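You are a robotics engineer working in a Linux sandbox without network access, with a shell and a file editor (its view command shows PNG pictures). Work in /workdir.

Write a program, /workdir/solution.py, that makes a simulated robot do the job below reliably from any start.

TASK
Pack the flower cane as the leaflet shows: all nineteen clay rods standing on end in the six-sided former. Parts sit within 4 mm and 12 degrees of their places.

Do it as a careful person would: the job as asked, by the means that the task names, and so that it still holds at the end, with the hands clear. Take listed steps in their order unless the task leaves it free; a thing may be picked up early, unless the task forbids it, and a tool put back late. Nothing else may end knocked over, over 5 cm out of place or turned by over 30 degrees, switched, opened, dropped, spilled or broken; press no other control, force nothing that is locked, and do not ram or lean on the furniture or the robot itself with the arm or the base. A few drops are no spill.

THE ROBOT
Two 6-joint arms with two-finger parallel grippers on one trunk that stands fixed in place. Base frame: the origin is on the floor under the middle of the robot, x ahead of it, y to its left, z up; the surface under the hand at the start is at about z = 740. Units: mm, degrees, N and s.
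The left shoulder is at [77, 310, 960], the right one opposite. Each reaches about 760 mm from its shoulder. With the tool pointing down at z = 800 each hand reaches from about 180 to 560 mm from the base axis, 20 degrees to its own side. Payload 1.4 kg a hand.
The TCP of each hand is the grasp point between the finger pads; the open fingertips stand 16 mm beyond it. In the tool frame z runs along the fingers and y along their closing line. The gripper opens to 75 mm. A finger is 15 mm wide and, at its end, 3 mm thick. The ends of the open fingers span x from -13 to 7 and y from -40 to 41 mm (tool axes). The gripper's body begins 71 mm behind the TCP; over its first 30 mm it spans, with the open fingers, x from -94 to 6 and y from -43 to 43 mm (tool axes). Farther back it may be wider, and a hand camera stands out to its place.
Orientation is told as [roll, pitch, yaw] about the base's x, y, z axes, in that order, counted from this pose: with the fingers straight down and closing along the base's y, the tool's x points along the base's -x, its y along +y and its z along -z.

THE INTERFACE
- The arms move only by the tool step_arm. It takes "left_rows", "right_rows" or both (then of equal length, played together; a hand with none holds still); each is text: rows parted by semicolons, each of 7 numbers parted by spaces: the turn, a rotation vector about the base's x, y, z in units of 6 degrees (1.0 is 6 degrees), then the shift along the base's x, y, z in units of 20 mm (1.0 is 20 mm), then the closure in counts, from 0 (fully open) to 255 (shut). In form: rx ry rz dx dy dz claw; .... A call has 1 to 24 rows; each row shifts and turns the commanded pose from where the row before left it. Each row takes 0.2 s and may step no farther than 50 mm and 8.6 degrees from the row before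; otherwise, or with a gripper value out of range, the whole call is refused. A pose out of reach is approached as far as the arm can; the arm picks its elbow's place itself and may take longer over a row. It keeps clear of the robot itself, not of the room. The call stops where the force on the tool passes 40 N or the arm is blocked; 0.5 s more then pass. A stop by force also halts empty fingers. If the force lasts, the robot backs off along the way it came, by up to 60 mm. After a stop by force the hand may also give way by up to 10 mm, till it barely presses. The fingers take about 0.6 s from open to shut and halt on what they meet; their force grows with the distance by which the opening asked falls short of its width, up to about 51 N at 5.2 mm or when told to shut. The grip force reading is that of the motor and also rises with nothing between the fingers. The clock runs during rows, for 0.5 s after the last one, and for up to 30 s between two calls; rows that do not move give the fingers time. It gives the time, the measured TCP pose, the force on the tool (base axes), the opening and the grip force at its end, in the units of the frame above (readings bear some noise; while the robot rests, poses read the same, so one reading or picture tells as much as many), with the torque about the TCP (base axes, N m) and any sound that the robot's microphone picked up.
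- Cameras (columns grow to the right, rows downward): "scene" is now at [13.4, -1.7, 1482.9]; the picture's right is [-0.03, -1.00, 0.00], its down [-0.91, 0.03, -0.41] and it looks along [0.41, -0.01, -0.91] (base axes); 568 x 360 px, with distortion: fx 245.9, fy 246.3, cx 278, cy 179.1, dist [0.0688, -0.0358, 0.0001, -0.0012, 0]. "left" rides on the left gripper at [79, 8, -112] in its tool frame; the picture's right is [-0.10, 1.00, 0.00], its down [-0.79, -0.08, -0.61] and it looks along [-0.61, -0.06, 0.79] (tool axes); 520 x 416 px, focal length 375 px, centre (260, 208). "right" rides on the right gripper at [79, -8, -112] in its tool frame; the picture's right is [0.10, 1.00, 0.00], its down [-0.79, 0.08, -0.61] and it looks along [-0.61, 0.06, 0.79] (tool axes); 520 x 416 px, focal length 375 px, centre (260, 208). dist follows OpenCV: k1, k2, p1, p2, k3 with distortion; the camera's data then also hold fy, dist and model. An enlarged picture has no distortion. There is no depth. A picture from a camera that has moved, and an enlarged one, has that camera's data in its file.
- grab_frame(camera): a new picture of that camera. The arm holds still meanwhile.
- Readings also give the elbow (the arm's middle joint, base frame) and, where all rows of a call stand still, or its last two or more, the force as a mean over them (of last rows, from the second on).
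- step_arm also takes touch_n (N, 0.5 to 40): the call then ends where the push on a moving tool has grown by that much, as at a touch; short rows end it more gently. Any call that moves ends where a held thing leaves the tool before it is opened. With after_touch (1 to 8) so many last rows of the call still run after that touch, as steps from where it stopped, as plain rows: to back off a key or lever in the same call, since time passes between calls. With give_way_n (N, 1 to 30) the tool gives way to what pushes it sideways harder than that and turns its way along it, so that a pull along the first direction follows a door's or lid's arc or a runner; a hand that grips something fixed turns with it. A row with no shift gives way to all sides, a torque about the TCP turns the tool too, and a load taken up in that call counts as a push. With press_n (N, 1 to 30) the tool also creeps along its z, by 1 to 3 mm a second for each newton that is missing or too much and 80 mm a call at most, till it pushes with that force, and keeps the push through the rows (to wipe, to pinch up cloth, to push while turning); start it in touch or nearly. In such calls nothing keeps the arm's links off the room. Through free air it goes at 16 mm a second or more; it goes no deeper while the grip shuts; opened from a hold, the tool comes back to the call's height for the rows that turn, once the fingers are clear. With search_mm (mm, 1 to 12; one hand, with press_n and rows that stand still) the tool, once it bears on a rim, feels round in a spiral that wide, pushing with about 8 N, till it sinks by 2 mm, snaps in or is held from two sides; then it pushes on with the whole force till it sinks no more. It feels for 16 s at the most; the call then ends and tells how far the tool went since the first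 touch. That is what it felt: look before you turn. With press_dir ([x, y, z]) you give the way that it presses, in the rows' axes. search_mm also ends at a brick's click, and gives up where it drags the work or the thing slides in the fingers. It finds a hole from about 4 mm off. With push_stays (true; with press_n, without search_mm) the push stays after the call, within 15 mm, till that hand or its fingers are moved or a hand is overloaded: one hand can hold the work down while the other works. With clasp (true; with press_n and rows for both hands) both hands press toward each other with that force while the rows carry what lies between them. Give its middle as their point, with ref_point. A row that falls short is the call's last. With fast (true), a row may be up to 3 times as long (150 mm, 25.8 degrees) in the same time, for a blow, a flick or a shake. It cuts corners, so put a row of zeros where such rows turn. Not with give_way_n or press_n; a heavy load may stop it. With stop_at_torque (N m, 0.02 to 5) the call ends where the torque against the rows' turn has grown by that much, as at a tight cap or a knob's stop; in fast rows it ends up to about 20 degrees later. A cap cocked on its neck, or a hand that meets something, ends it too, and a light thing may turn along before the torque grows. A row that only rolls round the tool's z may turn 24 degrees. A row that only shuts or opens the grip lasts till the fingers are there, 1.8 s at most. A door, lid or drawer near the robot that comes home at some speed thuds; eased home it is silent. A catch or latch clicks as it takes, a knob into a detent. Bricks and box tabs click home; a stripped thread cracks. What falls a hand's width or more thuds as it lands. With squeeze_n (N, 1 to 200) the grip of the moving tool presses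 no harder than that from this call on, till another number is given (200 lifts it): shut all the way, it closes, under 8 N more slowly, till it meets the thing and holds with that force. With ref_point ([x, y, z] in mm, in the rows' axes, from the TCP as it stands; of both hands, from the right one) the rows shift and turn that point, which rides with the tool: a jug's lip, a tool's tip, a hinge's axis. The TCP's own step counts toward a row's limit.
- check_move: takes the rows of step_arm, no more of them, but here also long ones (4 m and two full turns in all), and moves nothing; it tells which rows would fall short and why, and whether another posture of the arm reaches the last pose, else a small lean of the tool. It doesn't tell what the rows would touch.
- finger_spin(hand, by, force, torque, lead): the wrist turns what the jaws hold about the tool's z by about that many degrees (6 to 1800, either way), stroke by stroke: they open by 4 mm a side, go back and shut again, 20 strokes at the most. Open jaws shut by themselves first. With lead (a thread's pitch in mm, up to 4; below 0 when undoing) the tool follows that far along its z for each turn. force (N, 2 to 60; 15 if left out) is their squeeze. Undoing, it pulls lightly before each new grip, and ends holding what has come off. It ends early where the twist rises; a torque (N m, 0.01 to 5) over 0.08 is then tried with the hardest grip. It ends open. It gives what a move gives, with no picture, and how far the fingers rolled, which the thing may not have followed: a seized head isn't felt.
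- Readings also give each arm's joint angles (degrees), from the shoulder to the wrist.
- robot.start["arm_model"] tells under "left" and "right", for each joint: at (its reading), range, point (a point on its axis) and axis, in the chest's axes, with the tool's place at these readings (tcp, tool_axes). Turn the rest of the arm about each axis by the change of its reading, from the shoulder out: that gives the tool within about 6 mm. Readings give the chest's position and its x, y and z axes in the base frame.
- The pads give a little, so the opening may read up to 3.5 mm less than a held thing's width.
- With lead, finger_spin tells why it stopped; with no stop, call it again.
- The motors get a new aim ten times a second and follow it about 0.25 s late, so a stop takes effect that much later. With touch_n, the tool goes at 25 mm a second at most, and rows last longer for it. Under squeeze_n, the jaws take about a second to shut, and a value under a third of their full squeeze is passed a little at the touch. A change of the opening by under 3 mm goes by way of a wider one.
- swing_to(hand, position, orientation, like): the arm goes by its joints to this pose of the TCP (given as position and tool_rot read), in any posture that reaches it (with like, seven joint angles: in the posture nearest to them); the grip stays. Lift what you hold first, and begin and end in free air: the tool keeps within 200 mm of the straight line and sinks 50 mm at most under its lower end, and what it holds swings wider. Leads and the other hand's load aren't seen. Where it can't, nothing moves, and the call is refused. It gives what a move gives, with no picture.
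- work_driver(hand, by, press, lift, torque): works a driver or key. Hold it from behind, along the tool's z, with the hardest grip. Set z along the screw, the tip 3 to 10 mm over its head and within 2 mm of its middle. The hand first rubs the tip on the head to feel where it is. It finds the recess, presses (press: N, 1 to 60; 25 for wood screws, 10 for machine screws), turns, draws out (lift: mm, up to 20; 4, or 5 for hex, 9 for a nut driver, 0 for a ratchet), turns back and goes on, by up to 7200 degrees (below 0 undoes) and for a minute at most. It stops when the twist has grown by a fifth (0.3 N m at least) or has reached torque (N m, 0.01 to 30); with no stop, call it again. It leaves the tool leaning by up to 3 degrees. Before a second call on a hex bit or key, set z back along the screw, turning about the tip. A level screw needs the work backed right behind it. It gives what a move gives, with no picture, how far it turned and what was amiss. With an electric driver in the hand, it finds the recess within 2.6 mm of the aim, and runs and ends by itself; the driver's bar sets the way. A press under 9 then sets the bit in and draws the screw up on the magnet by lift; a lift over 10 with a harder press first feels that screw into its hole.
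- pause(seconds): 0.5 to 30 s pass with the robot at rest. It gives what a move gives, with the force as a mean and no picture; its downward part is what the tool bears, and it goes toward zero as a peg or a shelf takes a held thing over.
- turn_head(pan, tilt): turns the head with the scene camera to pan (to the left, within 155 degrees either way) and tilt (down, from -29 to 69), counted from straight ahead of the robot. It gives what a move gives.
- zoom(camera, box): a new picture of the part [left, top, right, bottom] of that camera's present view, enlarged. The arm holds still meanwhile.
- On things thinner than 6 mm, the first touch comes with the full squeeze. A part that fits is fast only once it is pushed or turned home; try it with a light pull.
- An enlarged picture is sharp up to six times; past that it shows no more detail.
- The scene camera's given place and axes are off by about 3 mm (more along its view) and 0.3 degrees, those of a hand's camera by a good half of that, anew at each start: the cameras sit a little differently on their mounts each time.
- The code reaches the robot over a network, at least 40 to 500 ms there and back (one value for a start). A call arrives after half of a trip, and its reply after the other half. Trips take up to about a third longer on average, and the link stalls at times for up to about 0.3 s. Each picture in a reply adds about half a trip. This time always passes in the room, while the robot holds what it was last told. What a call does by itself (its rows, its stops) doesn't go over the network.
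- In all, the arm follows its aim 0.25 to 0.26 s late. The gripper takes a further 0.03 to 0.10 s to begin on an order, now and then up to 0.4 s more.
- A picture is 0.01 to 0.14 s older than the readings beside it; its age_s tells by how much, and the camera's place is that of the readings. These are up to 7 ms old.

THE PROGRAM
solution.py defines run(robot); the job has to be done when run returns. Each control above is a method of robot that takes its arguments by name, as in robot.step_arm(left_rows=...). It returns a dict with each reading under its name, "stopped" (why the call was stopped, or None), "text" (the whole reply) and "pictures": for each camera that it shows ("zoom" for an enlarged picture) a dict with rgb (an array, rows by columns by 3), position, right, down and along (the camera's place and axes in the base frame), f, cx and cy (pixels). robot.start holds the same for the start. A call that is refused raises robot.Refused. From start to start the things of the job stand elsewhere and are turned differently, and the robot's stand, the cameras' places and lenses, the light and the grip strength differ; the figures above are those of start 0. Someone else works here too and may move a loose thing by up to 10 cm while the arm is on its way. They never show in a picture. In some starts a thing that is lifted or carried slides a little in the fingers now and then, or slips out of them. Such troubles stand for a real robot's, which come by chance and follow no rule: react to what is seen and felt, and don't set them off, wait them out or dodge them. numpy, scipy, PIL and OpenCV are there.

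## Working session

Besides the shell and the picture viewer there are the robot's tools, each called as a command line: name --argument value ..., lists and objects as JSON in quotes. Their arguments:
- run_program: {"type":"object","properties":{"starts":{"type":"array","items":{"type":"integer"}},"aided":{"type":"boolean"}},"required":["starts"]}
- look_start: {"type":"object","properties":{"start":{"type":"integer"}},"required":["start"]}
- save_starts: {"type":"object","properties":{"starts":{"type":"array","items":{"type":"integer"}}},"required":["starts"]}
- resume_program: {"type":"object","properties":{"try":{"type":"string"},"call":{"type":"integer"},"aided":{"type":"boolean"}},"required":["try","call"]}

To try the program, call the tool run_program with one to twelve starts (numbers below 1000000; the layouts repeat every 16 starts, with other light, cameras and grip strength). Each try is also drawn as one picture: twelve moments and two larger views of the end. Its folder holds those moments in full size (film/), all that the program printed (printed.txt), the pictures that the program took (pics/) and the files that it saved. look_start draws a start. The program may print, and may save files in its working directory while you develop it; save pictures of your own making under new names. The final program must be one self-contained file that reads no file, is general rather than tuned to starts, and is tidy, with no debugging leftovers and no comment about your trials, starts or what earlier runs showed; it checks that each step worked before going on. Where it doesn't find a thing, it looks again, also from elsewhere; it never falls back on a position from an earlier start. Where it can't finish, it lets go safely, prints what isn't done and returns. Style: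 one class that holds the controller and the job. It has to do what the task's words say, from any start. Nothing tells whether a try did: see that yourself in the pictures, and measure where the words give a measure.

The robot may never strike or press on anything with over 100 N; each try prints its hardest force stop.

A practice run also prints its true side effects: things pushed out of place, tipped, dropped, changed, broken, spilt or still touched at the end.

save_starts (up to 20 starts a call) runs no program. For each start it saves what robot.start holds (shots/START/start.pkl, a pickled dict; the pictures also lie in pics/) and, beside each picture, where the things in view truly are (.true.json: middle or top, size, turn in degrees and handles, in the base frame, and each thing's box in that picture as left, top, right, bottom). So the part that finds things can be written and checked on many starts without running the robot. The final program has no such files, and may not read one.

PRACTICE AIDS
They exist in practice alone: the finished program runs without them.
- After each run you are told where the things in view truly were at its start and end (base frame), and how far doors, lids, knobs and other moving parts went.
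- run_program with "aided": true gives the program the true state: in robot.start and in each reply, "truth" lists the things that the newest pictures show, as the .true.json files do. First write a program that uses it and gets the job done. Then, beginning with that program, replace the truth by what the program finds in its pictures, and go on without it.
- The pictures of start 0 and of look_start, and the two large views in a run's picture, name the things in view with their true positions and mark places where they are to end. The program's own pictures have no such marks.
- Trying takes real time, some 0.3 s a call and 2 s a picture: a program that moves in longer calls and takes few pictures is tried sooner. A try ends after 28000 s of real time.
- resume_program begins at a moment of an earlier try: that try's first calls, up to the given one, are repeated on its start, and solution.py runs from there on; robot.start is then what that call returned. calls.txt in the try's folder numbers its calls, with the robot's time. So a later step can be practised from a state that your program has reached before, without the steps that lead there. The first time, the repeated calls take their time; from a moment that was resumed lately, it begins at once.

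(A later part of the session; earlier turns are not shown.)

View /workdir/tmp/a.png

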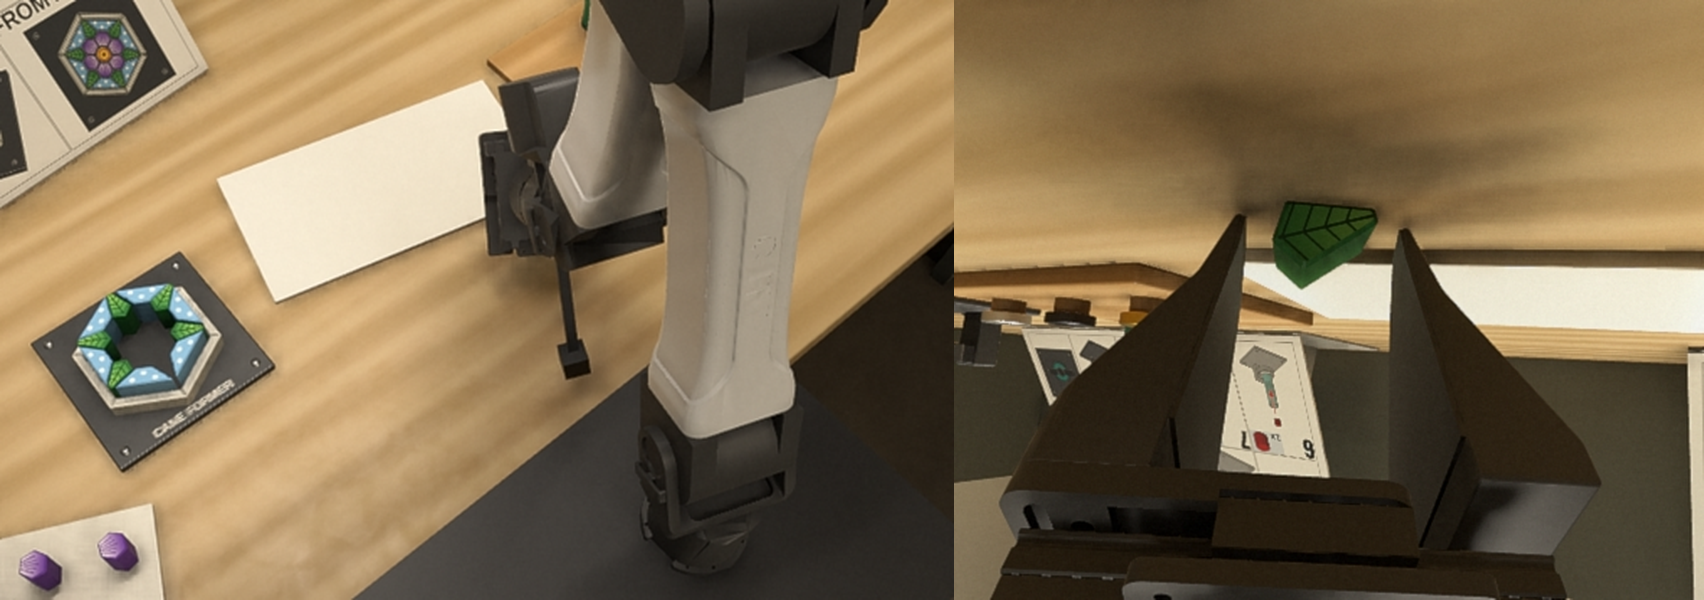

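```bash
cd /workdir; sed -n 1800,2068p solution.py
```

```text
        self.reach(arm, raised(goal, 20), raised(goal, 45), stride=15)
        if not self.sight_held(arm, True):
            raise RuntimeError(f"the {rod.kind} rod can't be made out in the fingers")
        return plan

    def let_go(self, arm, gap):
        """Opens the fingers to this gap and lifts them clear."""
        hand, arm.held = hand_pose(arm), None
        self.jaws(arm, gap)
        self.reach(arm, raised(hand, 14), raised(hand, 32), stride=12)

    @staticmethod
    def held_grip(arm):
        return Record(poses=invert(arm.held.pose)[None], widths=np.array([arm.gap + .4]), costs=np.zeros(1))

    def set_down(self, arm, slot):
        """Puts the held rod on the table, turned so that it can be taken on toward its slot, or else as it hangs."""
        kind, source = arm.held.kind, arm.held.source
        frames, rests = self.stages(source, slot)
        for hanging in level_pose(0, np.arange(-40, 41, 20), (0, 0, 0)) @ arm.held.pose:
            rest = pose(hanging[:3, :3], -UP * heights(kind, pose(hanging[:3, :3]))[0])
            rests.append((rest, np.full(len(frames), 50 + rest[2, 3]), (0,)))
        cost, _, place, rest = self.best_staging(arm, source, self.held_grip(arm), np.zeros(1), frames, rests)
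        if not np.isfinite(cost):
            raise RuntimeError(f"there is nowhere to put the {kind} rod down")
        self.travel(arm, raised(place, 45) @ invert(arm.held.pose))
        self.check_held(arm, self.look(arm))
        self.settle(arm, make_aim(raised(place, 8) @ invert(arm.held.pose), raised(place, 8), 4, 4, 4, 1.5, 1.5, 2), 3)
        hand = hand_pose(arm)
        self.reach(arm, raised(hand, TABLE_Z - 2.5 - heights(kind, hand @ arm.held.pose)[0]), stride=4, free=False)
        now, then = (carry(T, RODS[kind].corners) for T in (hand_pose(arm) @ arm.held.pose, rest))
        self.loose.append(make_rod(kind, shift(*(now - then)[now[:, 2].argmin(), :2]) @ rest))
        self.let_go(arm, arm.gap + JAW_PLAY)
        return self.loose[-1]

    def steer(self, arm, place, frame, bounds, tries):
        """Brings the held rod, or else the hand, to a pose over the former, with a look before and after each
        correction."""
        for turn in range(tries + 1):
            self.sight_all(arm)
            hand = place @ invert(arm.held.pose) if arm.held else place
            aim = make_aim(hand, frame, *np.multiply(bounds, 1 + .1 * turn))
            if turn == tries or np.abs(self.miss(arm, aim)).max() <= 1:
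                return
            self.settle(arm, aim, 3)

    def enter(self, arm, entry, room):
        """Lowers the held rod past its neighbours' tops. Tells whether it went in; if not, it is lifted off them."""
        def frame(place):
            return pose(spin(2, arm.reading[0]), place[:3, 3] - HALF * UP)

        over, inside = raised(entry, 2 * HALF + 5), raised(entry, 2 * HALF - 7)
        side = float(np.clip(.5 * room, .45, 1.1))
        self.steer(arm, over, frame(over), (3, side, 3, .9, 2, 1.2), 4)
        self.glide(arm, make_aim(inside @ invert(arm.held.pose), frame(inside), .6, 1, 1.5, 2, 1, 2), room > 1.8)
        self.sight_all(arm)
        left = difference(hand_pose(arm) @ arm.held.pose, inside)
        if left[2] > 3.6:
            self.reach(arm, raised(hand_pose(arm), 9), stride=6)
        return left[2] <= 3.6

    def seat(self, arm, slot, entry, place, room):
        """Lowers the held rod to where it is let go, pushing it outward. If it rides up or jams on the way, it is
        drawn back for another run."""
        def aim_at(T, bounds):
            return make_aim(T @ invert(arm.held.pose), T, *bounds)

        drop = self.slot_costs(arm, slot, self.held_grip(arm))[2][0]
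        low, place = raised(entry, drop + 5), raised(place, drop)
        bounds, high = np.array((*SEATING[slot.kind][1:], 1.4, 1.5, 1.5, 1.5)), False
        for turn in range(7):
            if high or turn in (0, 3):
                self.glide(arm, aim_at(low, (1, 1, 1.5, 1.5, 1.5, 1.5)), room > 1.8 and not turn)
                self.glide(arm, aim_at(place, bounds), False)
            else:
                self.settle(arm, aim_at(place, bounds), 2, False)
            self.sight_all(arm)
            miss = self.miss(arm, aim_at(place, bounds))
            high = miss[2] * bounds[2] < -2.2
            if not high and (turn >= 5 or np.abs(miss).max() <= 1 + .14 * turn):
                return
        raise RuntimeError(f"the {slot.kind} rod doesn't go down")

    def insert(self, arm, slot):
        """Lowers the held rod where its slot has room, seats it and lets it go. Tells whether the grip allowed that."""
        self.resync(arm)
        for attempt in range(14):
            grip = self.held_grip(arm)
            cost, place, _ = (value[0] for value in self.slot_costs(arm, slot, grip))
            if not (np.isfinite(cost) and 3.5 < grip_depths(grip)[0] < (17 if slot.kind == "filler" else 12)):
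                return False
            entry, room, seat = self.way_in(slot, place)
            if not attempt:
                self.travel(arm, raised(entry, 2 * HALF + 12) @ invert(arm.held.pose))
            if self.enter(arm, entry, room):
                break
        else:
            raise RuntimeError(f"the {slot.kind} rod doesn't go in")
        self.seat(arm, slot, entry, seat, room)
        T = hand_pose(arm) @ arm.held.pose
        slot.rod = make_rod(slot.kind, pose(spin(2, heading(T)), (*T[:2, 3], FLOOR_Z + HALF)))
        self.let_go(arm, arm.gap + TIGHT_PLAY)
        self.inspect(arm, self.packed())
        return True

    def unpack(self, slot):
        """From now on the rod in this slot counts as a loose one."""
        self.loose.append(slot.rod)
        slot.rod = None

    def mend(self, slot):
        """Rights a packed rod that sits badly. Where there is room, it is taken out and put in anew. Else the
        fingers close across it, centred on where it belongs; or, if it stands high or that hasn't helped, they
        press it down."""
        rod = slot.rod
        slot.mends += 1
        high = heights(slot.kind, rod.pose)[0] > FLOOR_Z + 3
        if slot.kind in ("filler", "leaf") and slot.mends < 3 and (plan := self.plan_removal(slot)) and plan.direct:
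            self.unpack(slot)
            self.fill(slot)
            return
        press = high != (slot.mends == 3) or slot.kind == "centre"
        cost, arm, goal, gap = self.plan_tamp(slot) if press else self.plan_pinch(slot)
        if cost > 9:
            return
        frame = pose((self.former @ slot.place)[:3, :3], goal[:3, 3])
        self.travel(arm, raised(goal, 24), gap)
        self.resync(arm)
        self.steer(arm, raised(goal, 17), raised(frame, 17), (1.2, 1.2, 3, 1.5, 1.5, 1.5), 2)
        self.glide(arm, make_aim(goal, frame, .6, 1, 1, 2, 2, 2), False)
        if gap:
            self.settle(arm, make_aim(goal, frame, .9, 2, 1.5, 2, 2, 2), 2, False)
            self.jaws(arm, 0)
            rod.pose = self.former @ slot.place
        rod.sure = False
        self.let_go(arm, min(gap, arm.gap + TIGHT_PLAY))
        self.inspect(arm, self.packed())

    # ------------------------------------------------------------ the job as a whole

    def tidy(self):
        """Makes sure that nothing has strayed into the former and that the packed rods sit well. One that can't
        be righted in its slot is to be taken out again."""
        while True:
            self.review([slot for slot in self.packed() if not slot.rod.sure])
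            self.search_former({slot.kind for slot in self.packed() + self.open_slots()})
            faulty = [slot for slot in self.packed() if slot.rod.sure and self.fault(slot) > 1 and slot.mends < 4]
            if not faulty:
                break
            self.mend(max(faulty, key=self.fault))
        for slot in self.packed():
            if tilt_of(slot.rod.pose) > 12 or apart(slot.rod.pose, self.former @ slot.place) > 6:
                self.unpack(slot)
                slot.mends = 0

    def make_room(self, rods):
        """Puts away a rod that stands in the way of these, even a packed one if they have fallen into the former."""
        def distance(other):
            return min(apart(other.pose, rod.pose) for rod in rods)

        homes = [(rod, None) for rod in self.loose]
        if self.in_former(rods[0]):
            homes += [(slot.rod, slot) for slot in self.packed()]
        for other, home in sorted(homes, key=lambda pair: distance(pair[0])):
            if 0 < distance(other) < 80:
                slot = home or self.empty_slot(other.kind)
                plan = self.plan_removal(home) if home else self.plan(slot, [other])
                if plan:
                    if home:
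                        self.unpack(home)
                    if plan := self.take(slot, plan):
                        self.set_down(plan.arm, slot)
                        return
        raise RuntimeError(f"no {rods[0].kind} rod can be taken")

    def fill(self, slot):
        """Brings a rod to the slot, by way of the table where one grip won't do. It stays on the table if rods
        that come before it had to be taken out."""
        rods = [rod for rod in self.stock(slot.kind) if self.in_former(rod)] or self.stock(slot.kind)
        if not rods:
            raise RuntimeError(f"a {slot.kind} rod isn't found")
        for _ in range(14):
            plan = self.plan(slot, rods)
            if not plan:
                self.make_room(rods)
            elif plan := self.take(slot, plan):
                due = self.open_slots()[0].kind == slot.kind
                if due and plan.direct and self.insert(plan.arm, slot):
                    return
                rods = [self.set_down(plan.arm, slot)]
                if not due:
                    return
        raise RuntimeError(f"the {slot.kind} rod can't be brought to its place")

    def free_hands(self):
        """Brings the hands back empty into free air after a step that went wrong. Fingers that are shut on
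        something open only where it rests."""
        for arm in self.arms:
            if arm.held and heights(arm.held.kind, hand_pose(arm) @ arm.held.pose)[0] < TABLE_Z + 3:
                arm.held = None
            if arm.claw == 255 and arm.gap > EMPTY_GAP and not arm.held:
                self.jaws(arm, arm.gap + TIGHT_PLAY)
            rise = FLOOR_Z + 85 - hand_pose(arm)[2, 3]
            if rise > 0:
                self.reach(arm, raised(hand_pose(arm), min(rise, 40)), stride=10)
            if arm.gap < EMPTY_GAP:
                arm.held = None
            if arm.held:
                self.sight_held(arm, False)
                self.set_down(arm, self.empty_slot(arm.held.kind))

    def pack(self):
        """Takes stock of the table and the former, packs what is left, and looks the whole cane over."""
        self.survey()
        for arm in self.arms:
            if not arm.calibrated:
                self.calibrate(arm)
        self.review(self.packed())
        self.search_former(KINDS)
        self.tidy()
        while self.open_slots():
            slot = self.next_slot()
            if not self.stock(slot.kind):
                self.search_table(slot.kind)
            self.fill(slot)
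            if not self.open_slots():
                self.review(self.packed())
            self.tidy()

    def attempt(self, *steps):
        """Runs the steps and tells whether they went through. A setback is noted, with where the hands were."""
        try:
            for step in steps:
                step()
            return True
        except (RuntimeError, self.robot.Refused) as trouble:
            print(f"Setback: {trouble}.")
            self.setbacks += 1
            for arm in self.arms:
                if not arm.parked:
                    arm.failures.append(hand_pose(arm))
            return False

    def report(self):
        """Prints what isn't done."""
        undone = []
        for slot in self.slots:
            if not slot.rod:
                undone.append(f"{slot.kind} not packed")
            elif not slot.rod.sure:
                undone.append(f"{slot.kind} not made out in its place")
            elif math.hypot(*self.offset(slot)[:3]) > 4 or math.hypot(*self.offset(slot)[3:]) > 12:
                undone.append(f"{slot.kind} out of its place")
        counts = [f"{undone.count(fault)} x {fault}" for fault in dict.fromkeys(undone)]
        print("Not done: " + "; ".join(counts) + "." if undone else "All nineteen rods stand in their places.")

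    def run(self):
        for arm in self.arms:
            self.resync(arm)
        while self.setbacks < SETBACKS and not self.attempt(self.free_hands, self.pack):
            pass
        for _ in range(4):
            if self.attempt(self.free_hands, self.withdraw):
                break
        self.report()


def run(robot):
    CanePacker(robot).run()
```

```bash
cd /workdir; cmp solution.py runs/030_start1004/solution.py && echo restored; ls runs | sed 's/.*start//' | sort -n | uniq | tr '\n' ' '
```

```text
restored
0 1 2 3 7 8 10 12 14 101 103 110 124 136 147 160 161 162 164 166 169 170 171 173 175 193 195 197 199 200 203 204 206 208 209 213 216 218 219 220 222 224 225 229 231 232 235 236 238 240 242 243 244 248 249 250 253 255 1004 1025 1030 
```

run_program --starts '[309,311,315,318,325,327,331,334,304,314,316,305]'

```text
start 309: the program ran to its end; ended at 1670 s after 723 calls; force stops 0; side effects: none; picture: runs/032_start309/film.png
truly, at the start (base frame, mm): petal rod middle [303.0, 42.0, 763.0], turned -120.0 degrees; petal rod middle [325.0, 94.0, 763.0], turned -123.0 degrees; petal rod middle [346.0, 147.0, 763.0], turned -122.0 degrees; petal rod middle [373.0, 14.0, 763.0], turned -102.0 degrees; petal rod middle [394.0, 67.0, 763.0], turned -119.0 degrees; petal rod middle [415.0, 119.0, 763.0], turned -115.0 degrees; leaf rod middle [368.0, 202.0, 763.0], turned -123.0 degrees; leaf rod middle [393.0, 269.0, 763.0], turned -125.0 degrees; leaf rod middle [349.0, -445.0, 763.0], turned -99.0 degrees; leaf rod middle [420.0, -470.0, 763.0], turned -111.0 degrees; leaf rod middle [261.0, -522.0, 746.0], turned -60.0 degrees; filler rod middle [406.0, -282.0, 763.0], turned -121.0 degrees; filler rod middle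 [387.0, -336.0, 763.0], turned -104.0 degrees; filler rod middle [369.0, -390.0, 763.0], turned -116.0 degrees; filler rod middle [487.0, -375.0, 763.0], turned 154.0 degrees; filler rod middle [444.0, -416.0, 763.0], turned -109.0 degrees
truly, at the end (base frame, mm): petal rod middle [465.0, -170.0, 765.0], turned -87.0 degrees; petal rod middle [484.0, -140.0, 765.0], turned 30.0 degrees; petal rod middle [447.0, -138.0, 765.0], turned 150.0 degrees; petal rod middle [484.0, -160.0, 765.0], turned -30.0 degrees; petal rod middle [466.0, -129.0, 765.0], turned 90.0 degrees; petal rod middle [447.0, -160.0, 765.0], turned -151.0 degrees; leaf rod middle [503.0, -150.0, 765.0], turned -1.0 degrees; leaf rod middle [484.0, -117.0, 765.0], turned 61.0 degrees; leaf rod middle [484.0, -183.0, 765.0], turned -60.0 degrees; leaf rod middle [446.0, -183.0, 765.0], turned -119.0 degrees; leaf rod middle [427.0, -150.0, 765.0], turned 179.0 degrees; leaf rod middle [446.0, -117.0, 765.0], turned 121.0 degrees; filler rod middle [466.0, -112.0, 765.0], turned 90.0 degrees; filler rod middle [432.0, -131.0, 765.0], turned 150.0 degrees; filler rod middle [432.0, -169.0, 765.0], turned -151.0 degrees; filler rod middle [465.0, -188.0, 765.0], turned -90.0 degrees
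All nineteen rods stand in their places.

start 311: the program ran to its end; ended at 1467 s after 651 calls; force stops 0; side effects: none; picture: runs/032_start311/film.png
truly, at the start (base frame, mm): petal rod middle [374.0, 170.0, 763.0], turned -96.0 degrees; petal rod middle [371.0, 227.0, 763.0], turned -99.0 degrees; petal rod middle [369.0, 284.0, 763.0], turned -98.0 degrees; petal rod middle [449.0, 173.0, 763.0], turned -78.0 degrees; petal rod middle [514.0, 256.0, 750.0], turned 108.0 degrees; petal rod middle [459.0, 305.0, 763.0], turned 2.0 degrees; leaf rod middle [367.0, 343.0, 763.0], turned -99.0 degrees; leaf rod middle [442.0, 346.0, 763.0], turned -90.0 degrees; leaf rod middle [365.0, 402.0, 763.0], turned -100.0 degrees; leaf rod middle [362.0, -296.0, 763.0], turned -98.0 degrees; leaf rod middle [434.0, -319.0, 763.0], turned -109.0 degrees; leaf rod middle [329.0, -358.0, 763.0], turned -155.0 degrees; filler rod middle [415.0, -131.0, 763.0], turned -120.0 degrees; filler rod middle [398.0, -185.0, 763.0], turned -102.0 degrees; filler rod middle [380.0, -240.0, 763.0], turned -115.0 degrees; filler rod middle [491.0, -155.0, 763.0], turned -111.0 degrees
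truly, at the end (base frame, mm): petal rod middle [484.0, -10.0, 765.0], turned -30.0 degrees; petal rod middle [466.0, -21.0, 765.0], turned -91.0 degrees; petal rod middle [447.0, -9.0, 765.0], turned -147.0 degrees; petal rod middle [447.0, 11.0, 765.0], turned 150.0 degrees; petal rod middle [465.0, 21.0, 765.0], turned 90.0 degrees; petal rod middle [482.0, 10.0, 765.0], turned 31.0 degrees; leaf rod middle [446.0, -32.0, 765.0], turned -120.0 degrees; leaf rod middle [427.0, 0.0, 765.0], turned -180.0 degrees; leaf rod middle [446.0, 33.0, 765.0], turned 120.0 degrees; leaf rod middle [484.0, -33.0, 765.0], turned -61.0 degrees; leaf rod middle [503.0, 0.0, 765.0], turned -1.0 degrees; leaf rod middle [484.0, 33.0, 765.0], turned 59.0 degrees; filler rod middle [498.0, 20.0, 765.0], turned 30.0 degrees; filler rod middle [464.0, -38.0, 765.0], turned -90.0 degrees; filler rod middle [465.0, 38.0, 765.0], turned 90.0 degrees; filler rod middle [432.0, 19.0, 765.0], turned 150.0 degrees
All nineteen rods stand in their places.

start 315: the program ran to its end; ended at 1478 s after 702 calls; force stops 0; side effects: none; picture: runs/032_start315/film.png
truly, at the start (base frame, mm): petal rod middle [328.0, 1.0, 763.0], turned -102.0 degrees; petal rod middle [331.0, 58.0, 763.0], turned -105.0 degrees; petal rod middle [335.0, 115.0, 763.0], turned -104.0 degrees; petal rod middle [403.0, -4.0, 763.0], turned -84.0 degrees; petal rod middle [406.0, 53.0, 763.0], turned -101.0 degrees; petal rod middle [410.0, 110.0, 763.0], turned -97.0 degrees; leaf rod middle [339.0, 173.0, 763.0], turned -105.0 degrees; leaf rod middle [343.0, 232.0, 763.0], turned -105.0 degrees; leaf rod middle [424.0, -453.0, 763.0], turned -83.0 degrees; leaf rod middle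 [499.0, -457.0, 763.0], turned -94.0 degrees; leaf rod middle [314.0, -456.0, 757.0], turned -67.0 degrees; filler rod middle [433.0, -280.0, 763.0], turned -105.0 degrees; filler rod middle [430.0, -337.0, 763.0], turned -88.0 degrees; filler rod middle [427.0, -394.0, 763.0], turned -100.0 degrees; filler rod middle [513.0, -284.0, 763.0], turned -96.0 degrees; filler rod middle [510.0, -341.0, 763.0], turned -93.0 degrees
truly, at the end (base frame, mm): petal rod middle [467.0, -171.0, 765.0], turned -91.0 degrees; petal rod middle [484.0, -160.0, 765.0], turned -31.0 degrees; petal rod middle [465.0, -129.0, 765.0], turned 90.0 degrees; petal rod middle [446.0, -160.0, 765.0], turned -150.0 degrees; petal rod middle [482.0, -139.0, 765.0], turned 29.0 degrees; petal rod middle [448.0, -139.0, 765.0], turned 151.0 degrees; leaf rod middle [503.0, -150.0, 765.0], turned 0.0 degrees; leaf rod middle [427.0, -149.0, 765.0], turned -179.0 degrees; leaf rod middle [485.0, -182.0, 765.0], turned -61.0 degrees; leaf rod middle [446.0, -117.0, 765.0], turned 120.0 degrees; leaf rod middle [445.0, -182.0, 765.0], turned -120.0 degrees; leaf rod middle [484.0, -117.0, 765.0], turned 60.0 degrees; filler rod middle [465.0, -112.0, 765.0], turned 90.0 degrees; filler rod middle [498.0, -131.0, 765.0], turned 30.0 degrees; filler rod middle [499.0, -168.0, 765.0], turned -30.0 degrees; filler rod middle [433.0, -130.0, 765.0], turned 150.0 degrees
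Setback: the petal rod isn't where it was.
All nineteen rods stand in their places.

start 318: the program ran to its end; ended at 3680 s after 1813 calls; force stops 1, the hardest at 66 N; side effects: cane petal5 is still touched; picture: runs/032_start318/film.png
truly, at the start (base frame, mm): petal rod middle [470.0, 224.0, 763.0], turned -102.0 degrees; petal rod middle [474.0, 281.0, 763.0], turned -105.0 degrees; petal rod middle [478.0, 338.0, 763.0], turned -104.0 degrees; petal rod middle [545.0, 220.0, 763.0], turned -84.0 degrees; petal rod middle [549.0, 276.0, 763.0], turned -101.0 degrees; petal rod middle [553.0, 333.0, 763.0], turned -97.0 degrees; leaf rod middle [482.0, 397.0, 763.0], turned -105.0 degrees; leaf rod middle [557.0, 392.0, 763.0], turned -96.0 degrees; leaf rod middle [486.0, 456.0, 763.0], turned -106.0 degrees; leaf rod middle [436.0, -248.0, 763.0], turned -78.0 degrees; leaf rod middle [511.0, -246.0, 763.0], turned -89.0 degrees; leaf rod middle [325.0, -302.0, 757.0], turned 72.0 degrees; filler rod middle [430.0, -75.0, 763.0], turned -100.0 degrees; filler rod middle [432.0, -132.0, 763.0], turned -83.0 degrees; filler rod middle [434.0, -189.0, 763.0], turned -95.0 degrees; filler rod middle [509.0, -73.0, 763.0], turned -91.0 degrees
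truly, at the end (base frame, mm): petal rod middle [464.0, 52.0, 765.0], turned 152.0 degrees; petal rod middle [481.0, 62.0, 765.0], turned 29.0 degrees; petal rod middle [485.0, 42.0, 768.0], turned -31.0 degrees; petal rod middle [466.0, 28.0, 769.0], turned -90.0 degrees; petal rod middle [464.0, 71.0, 765.0], turned 90.0 degrees; petal rod middle [473.0, 26.0, 805.0], turned -152.0 degrees; leaf rod middle [504.0, 52.0, 767.0], turned -7.0 degrees; leaf rod middle [485.0, 17.0, 768.0], turned -59.0 degrees; leaf rod middle [446.0, 19.0, 765.0], turned -121.0 degrees; leaf rod middle [432.0, 54.0, 765.0], turned 178.0 degrees; leaf rod middle [446.0, 83.0, 765.0], turned 120.0 degrees; leaf rod middle [482.0, 83.0, 765.0], turned 60.0 degrees; filler rod middle [497.0, 72.0, 765.0], turned 30.0 degrees; filler rod middle [467.0, 11.0, 767.0], turned -90.0 degrees; filler rod middle [429.0, 34.0, 766.0], turned -150.0 degrees; filler rod middle [433.0, 71.0, 765.0], turned 150.0 degrees
Setback: no petal rod can be taken.
Setback: the petal rod isn't where it was.
Setback: the petal rod doesn't go in.
Setback: the petal rod doesn't go down.
Setback: the petal rod isn't where it was.
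Setback: no petal rod can be taken.
Setback: no petal rod can be taken.
Setback: the petal rod doesn't go in.
Setback: the petal rod doesn't go in.
Setback: the petal rod doesn't go in.
Setback: the left arm stopped: stopped in row 7 (left hand): the force on the tool passed its limit at 66 N (the readings are from after the stop); the commanded pose is now the measured one.
Setback: the left arm can't reach there.
Setback: the left arm can't reach there.
Setback: the left arm can't reach there.
Setback: the left arm can't reach there.
Setback: the left arm can't reach there.
Setback: the left arm can't reach there.
Setback: the left arm can't reach there.
Setback: the left arm can't reach there.
Setback: the left arm can't reach there.
Setback: the left arm can't reach there.
Setback: the left arm can't reach there.
Setback: the left arm can't reach there.
Setback: the left arm can't reach there.
Setback: the left arm can't reach there.
Setback: the left arm can't reach there.
Setback: the left arm can't reach there.
Setback: the left arm can't reach there.
Setback: the left arm can't reach there.
Setback: the left arm can't reach there.
Setback: the left arm can't reach there.
Setback: the left arm can't reach there.
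Setback: the left arm can't reach there.
Setback: the left arm can't reach there.
Not done: 2 x petal not packed; 1 x centre not packed.

start 325: the program ran to its end; ended at 1963 s after 811 calls; force stops 0; side effects: none; picture: runs/032_start325/film.png
truly, at the start (base frame, mm): petal rod middle [303.0, 42.0, 763.0], turned -120.0 degrees; petal rod middle [325.0, 94.0, 763.0], turned -123.0 degrees; petal rod middle [346.0, 147.0, 763.0], turned -122.0 degrees; petal rod middle [373.0, 14.0, 763.0], turned -102.0 degrees; petal rod middle [394.0, 67.0, 763.0], turned -119.0 degrees; petal rod middle [415.0, 119.0, 763.0], turned -115.0 degrees; leaf rod middle [368.0, 202.0, 763.0], turned -123.0 degrees; leaf rod middle [393.0, 269.0, 763.0], turned -125.0 degrees; leaf rod middle [349.0, -445.0, 763.0], turned -99.0 degrees; leaf rod middle [420.0, -470.0, 763.0], turned -111.0 degrees; filler rod middle [406.0, -282.0, 763.0], turned -121.0 degrees; filler rod middle [387.0, -336.0, 763.0], turned -104.0 degrees; filler rod middle [369.0, -390.0, 763.0], turned -116.0 degrees; filler rod middle [481.0, -308.0, 763.0], turned -112.0 degrees; filler rod middle [487.0, -375.0, 763.0], turned 154.0 degrees; filler rod middle [444.0, -416.0, 763.0], turned -109.0 degrees
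truly, at the end (base frame, mm): petal rod middle [446.0, -160.0, 765.0], turned -150.0 degrees; petal rod middle [465.0, -129.0, 765.0], turned 90.0 degrees; petal rod middle [483.0, -161.0, 765.0], turned -30.0 degrees; petal rod middle [447.0, -139.0, 765.0], turned 150.0 degrees; petal rod middle [483.0, -140.0, 765.0], turned 30.0 degrees; petal rod middle [465.0, -171.0, 765.0], turned -89.0 degrees; leaf rod middle [446.0, -117.0, 765.0], turned 120.0 degrees; leaf rod middle [427.0, -150.0, 765.0], turned 180.0 degrees; leaf rod middle [503.0, -150.0, 765.0], turned 0.0 degrees; leaf rod middle [484.0, -117.0, 765.0], turned 62.0 degrees; leaf rod middle [484.0, -183.0, 765.0], turned -58.0 degrees; leaf rod middle [446.0, -182.0, 765.0], turned -117.0 degrees; filler rod middle [464.0, -112.0, 765.0], turned 90.0 degrees; filler rod middle [433.0, -129.0, 765.0], turned 150.0 degrees; filler rod middle [432.0, -169.0, 765.0], turned -150.0 degrees; filler rod middle [464.0, -188.0, 765.0], turned -89.0 degrees
Setback: the right arm stopped: stopped in row 13 (right hand): the held thing left the tool; the commanded pose is now the measured one.
Setback: the fingers didn't close on the petal rod.
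Setback: the right arm stopped: it fell short.
All nineteen rods stand in their places.

start 327: the program ran to its end; ended at 1819 s after 781 calls; force stops 0; side effects: none; picture: runs/032_start327/film.png
truly, at the start (base frame, mm): petal rod middle [374.0, 170.0, 763.0], turned -96.0 degrees; petal rod middle [371.0, 227.0, 763.0], turned -99.0 degrees; petal rod middle [369.0, 284.0, 763.0], turned -98.0 degrees; petal rod middle [449.0, 173.0, 763.0], turned -78.0 degrees; petal rod middle [514.0, 256.0, 750.0], turned 108.0 degrees; petal rod middle [459.0, 305.0, 763.0], turned 2.0 degrees; leaf rod middle [367.0, 343.0, 763.0], turned -99.0 degrees; leaf rod middle [442.0, 346.0, 763.0], turned -90.0 degrees; leaf rod middle [365.0, 402.0, 763.0], turned -100.0 degrees; leaf rod middle [362.0, -296.0, 763.0], turned -98.0 degrees; leaf rod middle [434.0, -319.0, 763.0], turned -109.0 degrees; leaf rod middle [329.0, -358.0, 763.0], turned -155.0 degrees; filler rod middle [415.0, -131.0, 763.0], turned -120.0 degrees; filler rod middle [398.0, -185.0, 763.0], turned -102.0 degrees; filler rod middle [380.0, -240.0, 763.0], turned -115.0 degrees; filler rod middle [491.0, -155.0, 763.0], turned -111.0 degrees
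truly, at the end (base frame, mm): petal rod middle [483.0, -11.0, 765.0], turned -30.0 degrees; petal rod middle [447.0, 12.0, 765.0], turned 150.0 degrees; petal rod middle [467.0, 21.0, 765.0], turned 90.0 degrees; petal rod middle [446.0, -9.0, 765.0], turned -149.0 degrees; petal rod middle [465.0, -21.0, 765.0], turned -90.0 degrees; petal rod middle [484.0, 9.0, 765.0], turned 31.0 degrees; leaf rod middle [427.0, 1.0, 765.0], turned -180.0 degrees; leaf rod middle [446.0, -33.0, 765.0], turned -120.0 degrees; leaf rod middle [446.0, 33.0, 765.0], turned 120.0 degrees; leaf rod middle [484.0, 33.0, 765.0], turned 60.0 degrees; leaf rod middle [503.0, 0.0, 765.0], turned 1.0 degrees; leaf rod middle [484.0, -33.0, 765.0], turned -59.0 degrees; filler rod middle [432.0, 20.0, 765.0], turned 150.0 degrees; filler rod middle [498.0, 19.0, 765.0], turned 30.0 degrees; filler rod middle [431.0, -18.0, 765.0], turned -150.0 degrees; filler rod middle [464.0, 38.0, 765.0], turned 90.0 degrees
Setback: the right arm stopped: stopped in row 10 (right hand): the held thing left the tool; the commanded pose is now the measured one.
Setback: the right arm stopped: stopped in row 13 (right hand): the held thing left the tool; the commanded pose is now the measured one.
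All nineteen rods stand in their places.

start 331: the program ran to its end; ended at 1641 s after 693 calls; force stops 0; side effects: none; picture: runs/032_start331/film.png
truly, at the start (base frame, mm): petal rod middle [328.0, 1.0, 763.0], turned -102.0 degrees; petal rod middle [331.0, 58.0, 763.0], turned -105.0 degrees; petal rod middle [335.0, 115.0, 763.0], turned -104.0 degrees; petal rod middle [403.0, -4.0, 763.0], turned -84.0 degrees; petal rod middle [406.0, 53.0, 763.0], turned -101.0 degrees; petal rod middle [410.0, 110.0, 763.0], turned -97.0 degrees; leaf rod middle [339.0, 173.0, 763.0], turned -105.0 degrees; leaf rod middle [343.0, 232.0, 763.0], turned -105.0 degrees; leaf rod middle [424.0, -453.0, 763.0], turned -83.0 degrees; leaf rod middle [499.0, -457.0, 763.0], turned -94.0 degrees; leaf rod middle [314.0, -456.0, 757.0], turned -67.0 degrees; filler rod middle [433.0, -280.0, 763.0], turned -105.0 degrees; filler rod middle [430.0, -337.0, 763.0], turned -88.0 degrees; filler rod middle [427.0, -394.0, 763.0], turned -100.0 degrees; filler rod middle [513.0, -284.0, 763.0], turned -96.0 degrees; filler rod middle [510.0, -341.0, 763.0], turned -93.0 degrees
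truly, at the end (base frame, mm): petal rod middle [482.0, -160.0, 765.0], turned -30.0 degrees; petal rod middle [484.0, -140.0, 765.0], turned 30.0 degrees; petal rod middle [447.0, -161.0, 765.0], turned -151.0 degrees; petal rod middle [466.0, -129.0, 765.0], turned 90.0 degrees; petal rod middle [466.0, -171.0, 765.0], turned -90.0 degrees; petal rod middle [447.0, -139.0, 765.0], turned 150.0 degrees; leaf rod middle [484.0, -182.0, 765.0], turned -60.0 degrees; leaf rod middle [446.0, -183.0, 765.0], turned -120.0 degrees; leaf rod middle [446.0, -117.0, 765.0], turned 119.0 degrees; leaf rod middle [427.0, -150.0, 765.0], turned 179.0 degrees; leaf rod middle [503.0, -150.0, 765.0], turned 0.0 degrees; leaf rod middle [484.0, -117.0, 765.0], turned 60.0 degrees; filler rod middle [466.0, -112.0, 765.0], turned 90.0 degrees; filler rod middle [498.0, -131.0, 765.0], turned 30.0 degrees; filler rod middle [498.0, -169.0, 765.0], turned -30.0 degrees; filler rod middle [432.0, -130.0, 765.0], turned 150.0 degrees
All nineteen rods stand in their places.

start 334: the program ran to its end; ended at 1787 s after 800 calls; force stops 0; side effects: none; picture: runs/032_start334/film.png
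truly, at the start (base frame, mm): petal rod middle [470.0, 225.0, 763.0], turned -102.0 degrees; petal rod middle [474.0, 282.0, 763.0], turned -105.0 degrees; petal rod middle [478.0, 338.0, 763.0], turned -104.0 degrees; petal rod middle [545.0, 220.0, 763.0], turned -84.0 degrees; petal rod middle [549.0, 277.0, 763.0], turned -101.0 degrees; petal rod middle [553.0, 334.0, 763.0], turned -97.0 degrees; leaf rod middle [482.0, 397.0, 763.0], turned -105.0 degrees; leaf rod middle [556.0, 392.0, 763.0], turned -96.0 degrees; leaf rod middle [485.0, 456.0, 763.0], turned -106.0 degrees; leaf rod middle [436.0, -248.0, 763.0], turned -78.0 degrees; leaf rod middle [511.0, -246.0, 763.0], turned -89.0 degrees; leaf rod middle [326.0, -301.0, 757.0], turned 72.0 degrees; filler rod middle [430.0, -75.0, 763.0], turned -100.0 degrees; filler rod middle [432.0, -132.0, 763.0], turned -83.0 degrees; filler rod middle [434.0, -189.0, 763.0], turned -95.0 degrees; filler rod middle [510.0, -72.0, 763.0], turned -91.0 degrees
truly, at the end (base frame, mm): petal rod middle [447.0, 39.0, 765.0], turned -150.0 degrees; petal rod middle [484.0, 60.0, 765.0], turned 30.0 degrees; petal rod middle [484.0, 40.0, 765.0], turned -30.0 degrees; petal rod middle [467.0, 30.0, 765.0], turned -91.0 degrees; petal rod middle [465.0, 71.0, 765.0], turned 90.0 degrees; petal rod middle [447.0, 61.0, 765.0], turned 150.0 degrees; leaf rod middle [503.0, 49.0, 765.0], turned 1.0 degrees; leaf rod middle [484.0, 17.0, 765.0], turned -61.0 degrees; leaf rod middle [446.0, 17.0, 765.0], turned -122.0 degrees; leaf rod middle [427.0, 50.0, 765.0], turned 180.0 degrees; leaf rod middle [485.0, 82.0, 765.0], turned 60.0 degrees; leaf rod middle [446.0, 83.0, 765.0], turned 120.0 degrees; filler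 rod middle [499.0, 67.0, 765.0], turned 30.0 degrees; filler rod middle [466.0, 12.0, 765.0], turned -90.0 degrees; filler rod middle [433.0, 30.0, 765.0], turned -150.0 degrees; filler rod middle [432.0, 69.0, 765.0], turned 150.0 degrees
All nineteen rods stand in their places.

start 304: the program ran to its end; ended at 1693 s after 750 calls; force stops 0; side effects: none; picture: runs/032_start304/film.png
truly, at the start (base frame, mm): petal rod middle [451.0, 44.0, 763.0], turned -76.0 degrees; petal rod middle [429.0, 97.0, 763.0], turned -79.0 degrees; petal rod middle [407.0, 149.0, 763.0], turned -78.0 degrees; petal rod middle [520.0, 73.0, 763.0], turned -58.0 degrees; petal rod middle [498.0, 126.0, 763.0], turned -75.0 degrees; petal rod middle [476.0, 178.0, 763.0], turned -70.0 degrees; leaf rod middle [384.0, 204.0, 763.0], turned -79.0 degrees; leaf rod middle [453.0, 233.0, 763.0], turned -70.0 degrees; leaf rod middle [361.0, 258.0, 763.0], turned -79.0 degrees; leaf rod middle [524.0, -411.0, 763.0], turned -72.0 degrees; leaf rod middle [598.0, -401.0, 763.0], turned -84.0 degrees; leaf rod middle [365.0, -475.0, 757.0], turned 169.0 degrees; filler rod middle [500.0, -239.0, 763.0], turned -94.0 degrees; filler rod middle [508.0, -296.0, 763.0], turned -77.0 degrees; filler rod middle [516.0, -352.0, 763.0], turned -90.0 degrees; filler rod middle [580.0, -228.0, 763.0], turned -86.0 degrees
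truly, at the end (base frame, mm): petal rod middle [534.0, -90.0, 765.0], turned 30.0 degrees; petal rod middle [534.0, -110.0, 765.0], turned -31.0 degrees; petal rod middle [515.0, -79.0, 765.0], turned 90.0 degrees; petal rod middle [516.0, -121.0, 765.0], turned -91.0 degrees; petal rod middle [497.0, -111.0, 765.0], turned -150.0 degrees; petal rod middle [497.0, -89.0, 765.0], turned 150.0 degrees; leaf rod middle [534.0, -133.0, 765.0], turned -61.0 degrees; leaf rod middle [496.0, -133.0, 765.0], turned -123.0 degrees; leaf rod middle [477.0, -100.0, 765.0], turned -179.0 degrees; leaf rod middle [497.0, -67.0, 765.0], turned 120.0 degrees; leaf rod middle [553.0, -100.0, 765.0], turned -1.0 degrees; leaf rod middle [534.0, -67.0, 765.0], turned 60.0 degrees; filler rod middle [548.0, -81.0, 765.0], turned 30.0 degrees; filler rod middle [515.0, -62.0, 765.0], turned 90.0 degrees; filler rod middle [548.0, -119.0, 765.0], turned -30.0 degrees; filler rod middle [516.0, -138.0, 765.0], turned -90.0 degrees
All nineteen rods stand in their places.

start 314: the program ran to its end; ended at 2059 s after 846 calls; force stops 0; side effects: none; picture: runs/032_start314/film.png
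truly, at the start (base frame, mm): petal rod middle [433.0, 103.0, 763.0], turned -94.0 degrees; petal rod middle [429.0, 160.0, 763.0], turned -97.0 degrees; petal rod middle [424.0, 216.0, 763.0], turned -96.0 degrees; petal rod middle [508.0, 109.0, 763.0], turned -76.0 degrees; petal rod middle [504.0, 165.0, 763.0], turned -93.0 degrees; petal rod middle [499.0, 222.0, 763.0], turned -89.0 degrees; leaf rod middle [420.0, 275.0, 763.0], turned -97.0 degrees; leaf rod middle [495.0, 281.0, 763.0], turned -88.0 degrees; leaf rod middle [415.0, 334.0, 763.0], turned -97.0 degrees; leaf rod middle [502.0, -366.0, 763.0], turned -84.0 degrees; leaf rod middle [577.0, -371.0, 763.0], turned -95.0 degrees; leaf rod middle [498.0, -425.0, 763.0], turned -107.0 degrees; filler rod middle [514.0, -194.0, 763.0], turned -106.0 degrees; filler rod middle [510.0, -250.0, 763.0], turned -89.0 degrees; filler rod middle [522.0, -306.0, 763.0], turned 71.0 degrees; filler rod middle [594.0, -199.0, 763.0], turned -97.0 degrees
truly, at the end (base frame, mm): petal rod middle [447.0, -39.0, 765.0], turned 150.0 degrees; petal rod middle [465.0, -29.0, 765.0], turned 90.0 degrees; petal rod middle [483.0, -39.0, 765.0], turned 29.0 degrees; petal rod middle [484.0, -59.0, 765.0], turned -31.0 degrees; petal rod middle [446.0, -60.0, 765.0], turned -150.0 degrees; petal rod middle [466.0, -71.0, 765.0], turned -91.0 degrees; leaf rod middle [446.0, -17.0, 765.0], turned 120.0 degrees; leaf rod middle [446.0, -82.0, 765.0], turned -119.0 degrees; leaf rod middle [427.0, -50.0, 765.0], turned -179.0 degrees; leaf rod middle [484.0, -17.0, 765.0], turned 58.0 degrees; leaf rod middle [484.0, -83.0, 765.0], turned -61.0 degrees; leaf rod middle [503.0, -50.0, 765.0], turned -1.0 degrees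; filler rod middle [498.0, -69.0, 765.0], turned -30.0 degrees; filler rod middle [498.0, -31.0, 765.0], turned 30.0 degrees; filler rod middle [463.0, -12.0, 765.0], turned 90.0 degrees; filler rod middle [465.0, -88.0, 765.0], turned -90.0 degrees
Setback: the right arm stopped: stopped in row 10 (right hand): the held thing left the tool; the commanded pose is now the measured one.
Setback: the filler rod isn't where it was.
Setback: the filler rod can't be made out in the fingers.
All nineteen rods stand in their places.

start 316: the program ran to its end; ended at 1599 s after 730 calls; force stops 0; side effects: none; picture: runs/032_start316/film.png
truly, at the start (base frame, mm): petal rod middle [258.0, 41.0, 763.0], turned -123.0 degrees; petal rod middle [282.0, 92.0, 763.0], turned -126.0 degrees; petal rod middle [306.0, 144.0, 763.0], turned -125.0 degrees; petal rod middle [326.0, 9.0, 763.0], turned -106.0 degrees; petal rod middle [350.0, 61.0, 763.0], turned -123.0 degrees; petal rod middle [374.0, 112.0, 763.0], turned -118.0 degrees; leaf rod middle [331.0, 197.0, 763.0], turned -126.0 degrees; leaf rod middle [399.0, 166.0, 763.0], turned -117.0 degrees; leaf rod middle [356.0, 251.0, 763.0], turned -127.0 degrees; leaf rod middle [431.0, -411.0, 763.0], turned -93.0 degrees; leaf rod middle [504.0, -428.0, 763.0], turned -105.0 degrees; leaf rod middle [361.0, -432.0, 746.0], turned 58.0 degrees; filler rod middle [470.0, -242.0, 763.0], turned -115.0 degrees; filler rod middle [457.0, -298.0, 763.0], turned -98.0 degrees; filler rod middle [444.0, -353.0, 763.0], turned -111.0 degrees; filler rod middle [548.0, -261.0, 763.0], turned -107.0 degrees
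truly, at the end (base frame, mm): petal rod middle [466.0, -121.0, 765.0], turned -90.0 degrees; petal rod middle [484.0, -90.0, 765.0], turned 30.0 degrees; petal rod middle [446.0, -90.0, 765.0], turned 150.0 degrees; petal rod middle [484.0, -110.0, 765.0], turned -30.0 degrees; petal rod middle [465.0, -79.0, 765.0], turned 90.0 degrees; petal rod middle [447.0, -111.0, 765.0], turned -151.0 degrees; leaf rod middle [445.0, -67.0, 765.0], turned 119.0 degrees; leaf rod middle [484.0, -132.0, 765.0], turned -60.0 degrees; leaf rod middle [446.0, -132.0, 765.0], turned -120.0 degrees; leaf rod middle [484.0, -67.0, 765.0], turned 61.0 degrees; leaf rod middle [503.0, -100.0, 765.0], turned 0.0 degrees; leaf rod middle [427.0, -100.0, 765.0], turned 180.0 degrees; filler rod middle [498.0, -81.0, 765.0], turned 30.0 degrees; filler rod middle [498.0, -119.0, 765.0], turned -30.0 degrees; filler rod middle [464.0, -62.0, 765.0], turned 90.0 degrees; filler rod middle [432.0, -118.0, 765.0], turned -150.0 degrees
Setback: the left fingertips can't be made out.
Setback: the left fingertips can't be made out.
All nineteen rods stand in their places.

start 305: the program ran to its end; ended at 1499 s after 706 calls; force stops 0; side effects: none; picture: runs/032_start305/film.png
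truly, at the start (base frame, mm): petal rod middle [480.0, 104.0, 763.0], turned -91.0 degrees; petal rod middle [472.0, 161.0, 763.0], turned -94.0 degrees; petal rod middle [465.0, 217.0, 763.0], turned -93.0 degrees; petal rod middle [587.0, 123.0, 763.0], turned -170.0 degrees; petal rod middle [547.0, 171.0, 763.0], turned -90.0 degrees; petal rod middle [539.0, 227.0, 763.0], turned -86.0 degrees; leaf rod middle [457.0, 276.0, 763.0], turned -94.0 degrees; leaf rod middle [531.0, 286.0, 763.0], turned -85.0 degrees; leaf rod middle [449.0, 334.0, 763.0], turned -94.0 degrees; leaf rod middle [399.0, -361.0, 763.0], turned -73.0 degrees; leaf rod middle [473.0, -352.0, 763.0], turned -85.0 degrees; leaf rod middle [382.0, -468.0, 746.0], turned -172.0 degrees; filler rod middle [361.0, -193.0, 763.0], turned -19.0 degrees; filler rod middle [385.0, -245.0, 763.0], turned -78.0 degrees; filler rod middle [413.0, -305.0, 763.0], turned -86.0 degrees; filler rod middle [485.0, -181.0, 763.0], turned -122.0 degrees
truly, at the end (base frame, mm): petal rod middle [484.0, -60.0, 765.0], turned -30.0 degrees; petal rod middle [447.0, -61.0, 765.0], turned -150.0 degrees; petal rod middle [482.0, -38.0, 765.0], turned 30.0 degrees; petal rod middle [464.0, -29.0, 765.0], turned 88.0 degrees; petal rod middle [466.0, -71.0, 765.0], turned -90.0 degrees; petal rod middle [447.0, -39.0, 765.0], turned 150.0 degrees; leaf rod middle [484.0, -83.0, 765.0], turned -60.0 degrees; leaf rod middle [427.0, -50.0, 765.0], turned -180.0 degrees; leaf rod middle [445.0, -18.0, 765.0], turned 120.0 degrees; leaf rod middle [483.0, -17.0, 765.0], turned 60.0 degrees; leaf rod middle [503.0, -50.0, 765.0], turned 1.0 degrees; leaf rod middle [446.0, -83.0, 765.0], turned -120.0 degrees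; filler rod middle [498.0, -31.0, 765.0], turned 30.0 degrees; filler rod middle [498.0, -69.0, 765.0], turned -30.0 degrees; filler rod middle [463.0, -12.0, 765.0], turned 90.0 degrees; filler rod middle [431.0, -32.0, 765.0], turned 150.0 degrees
All nineteen rods stand in their places.
```

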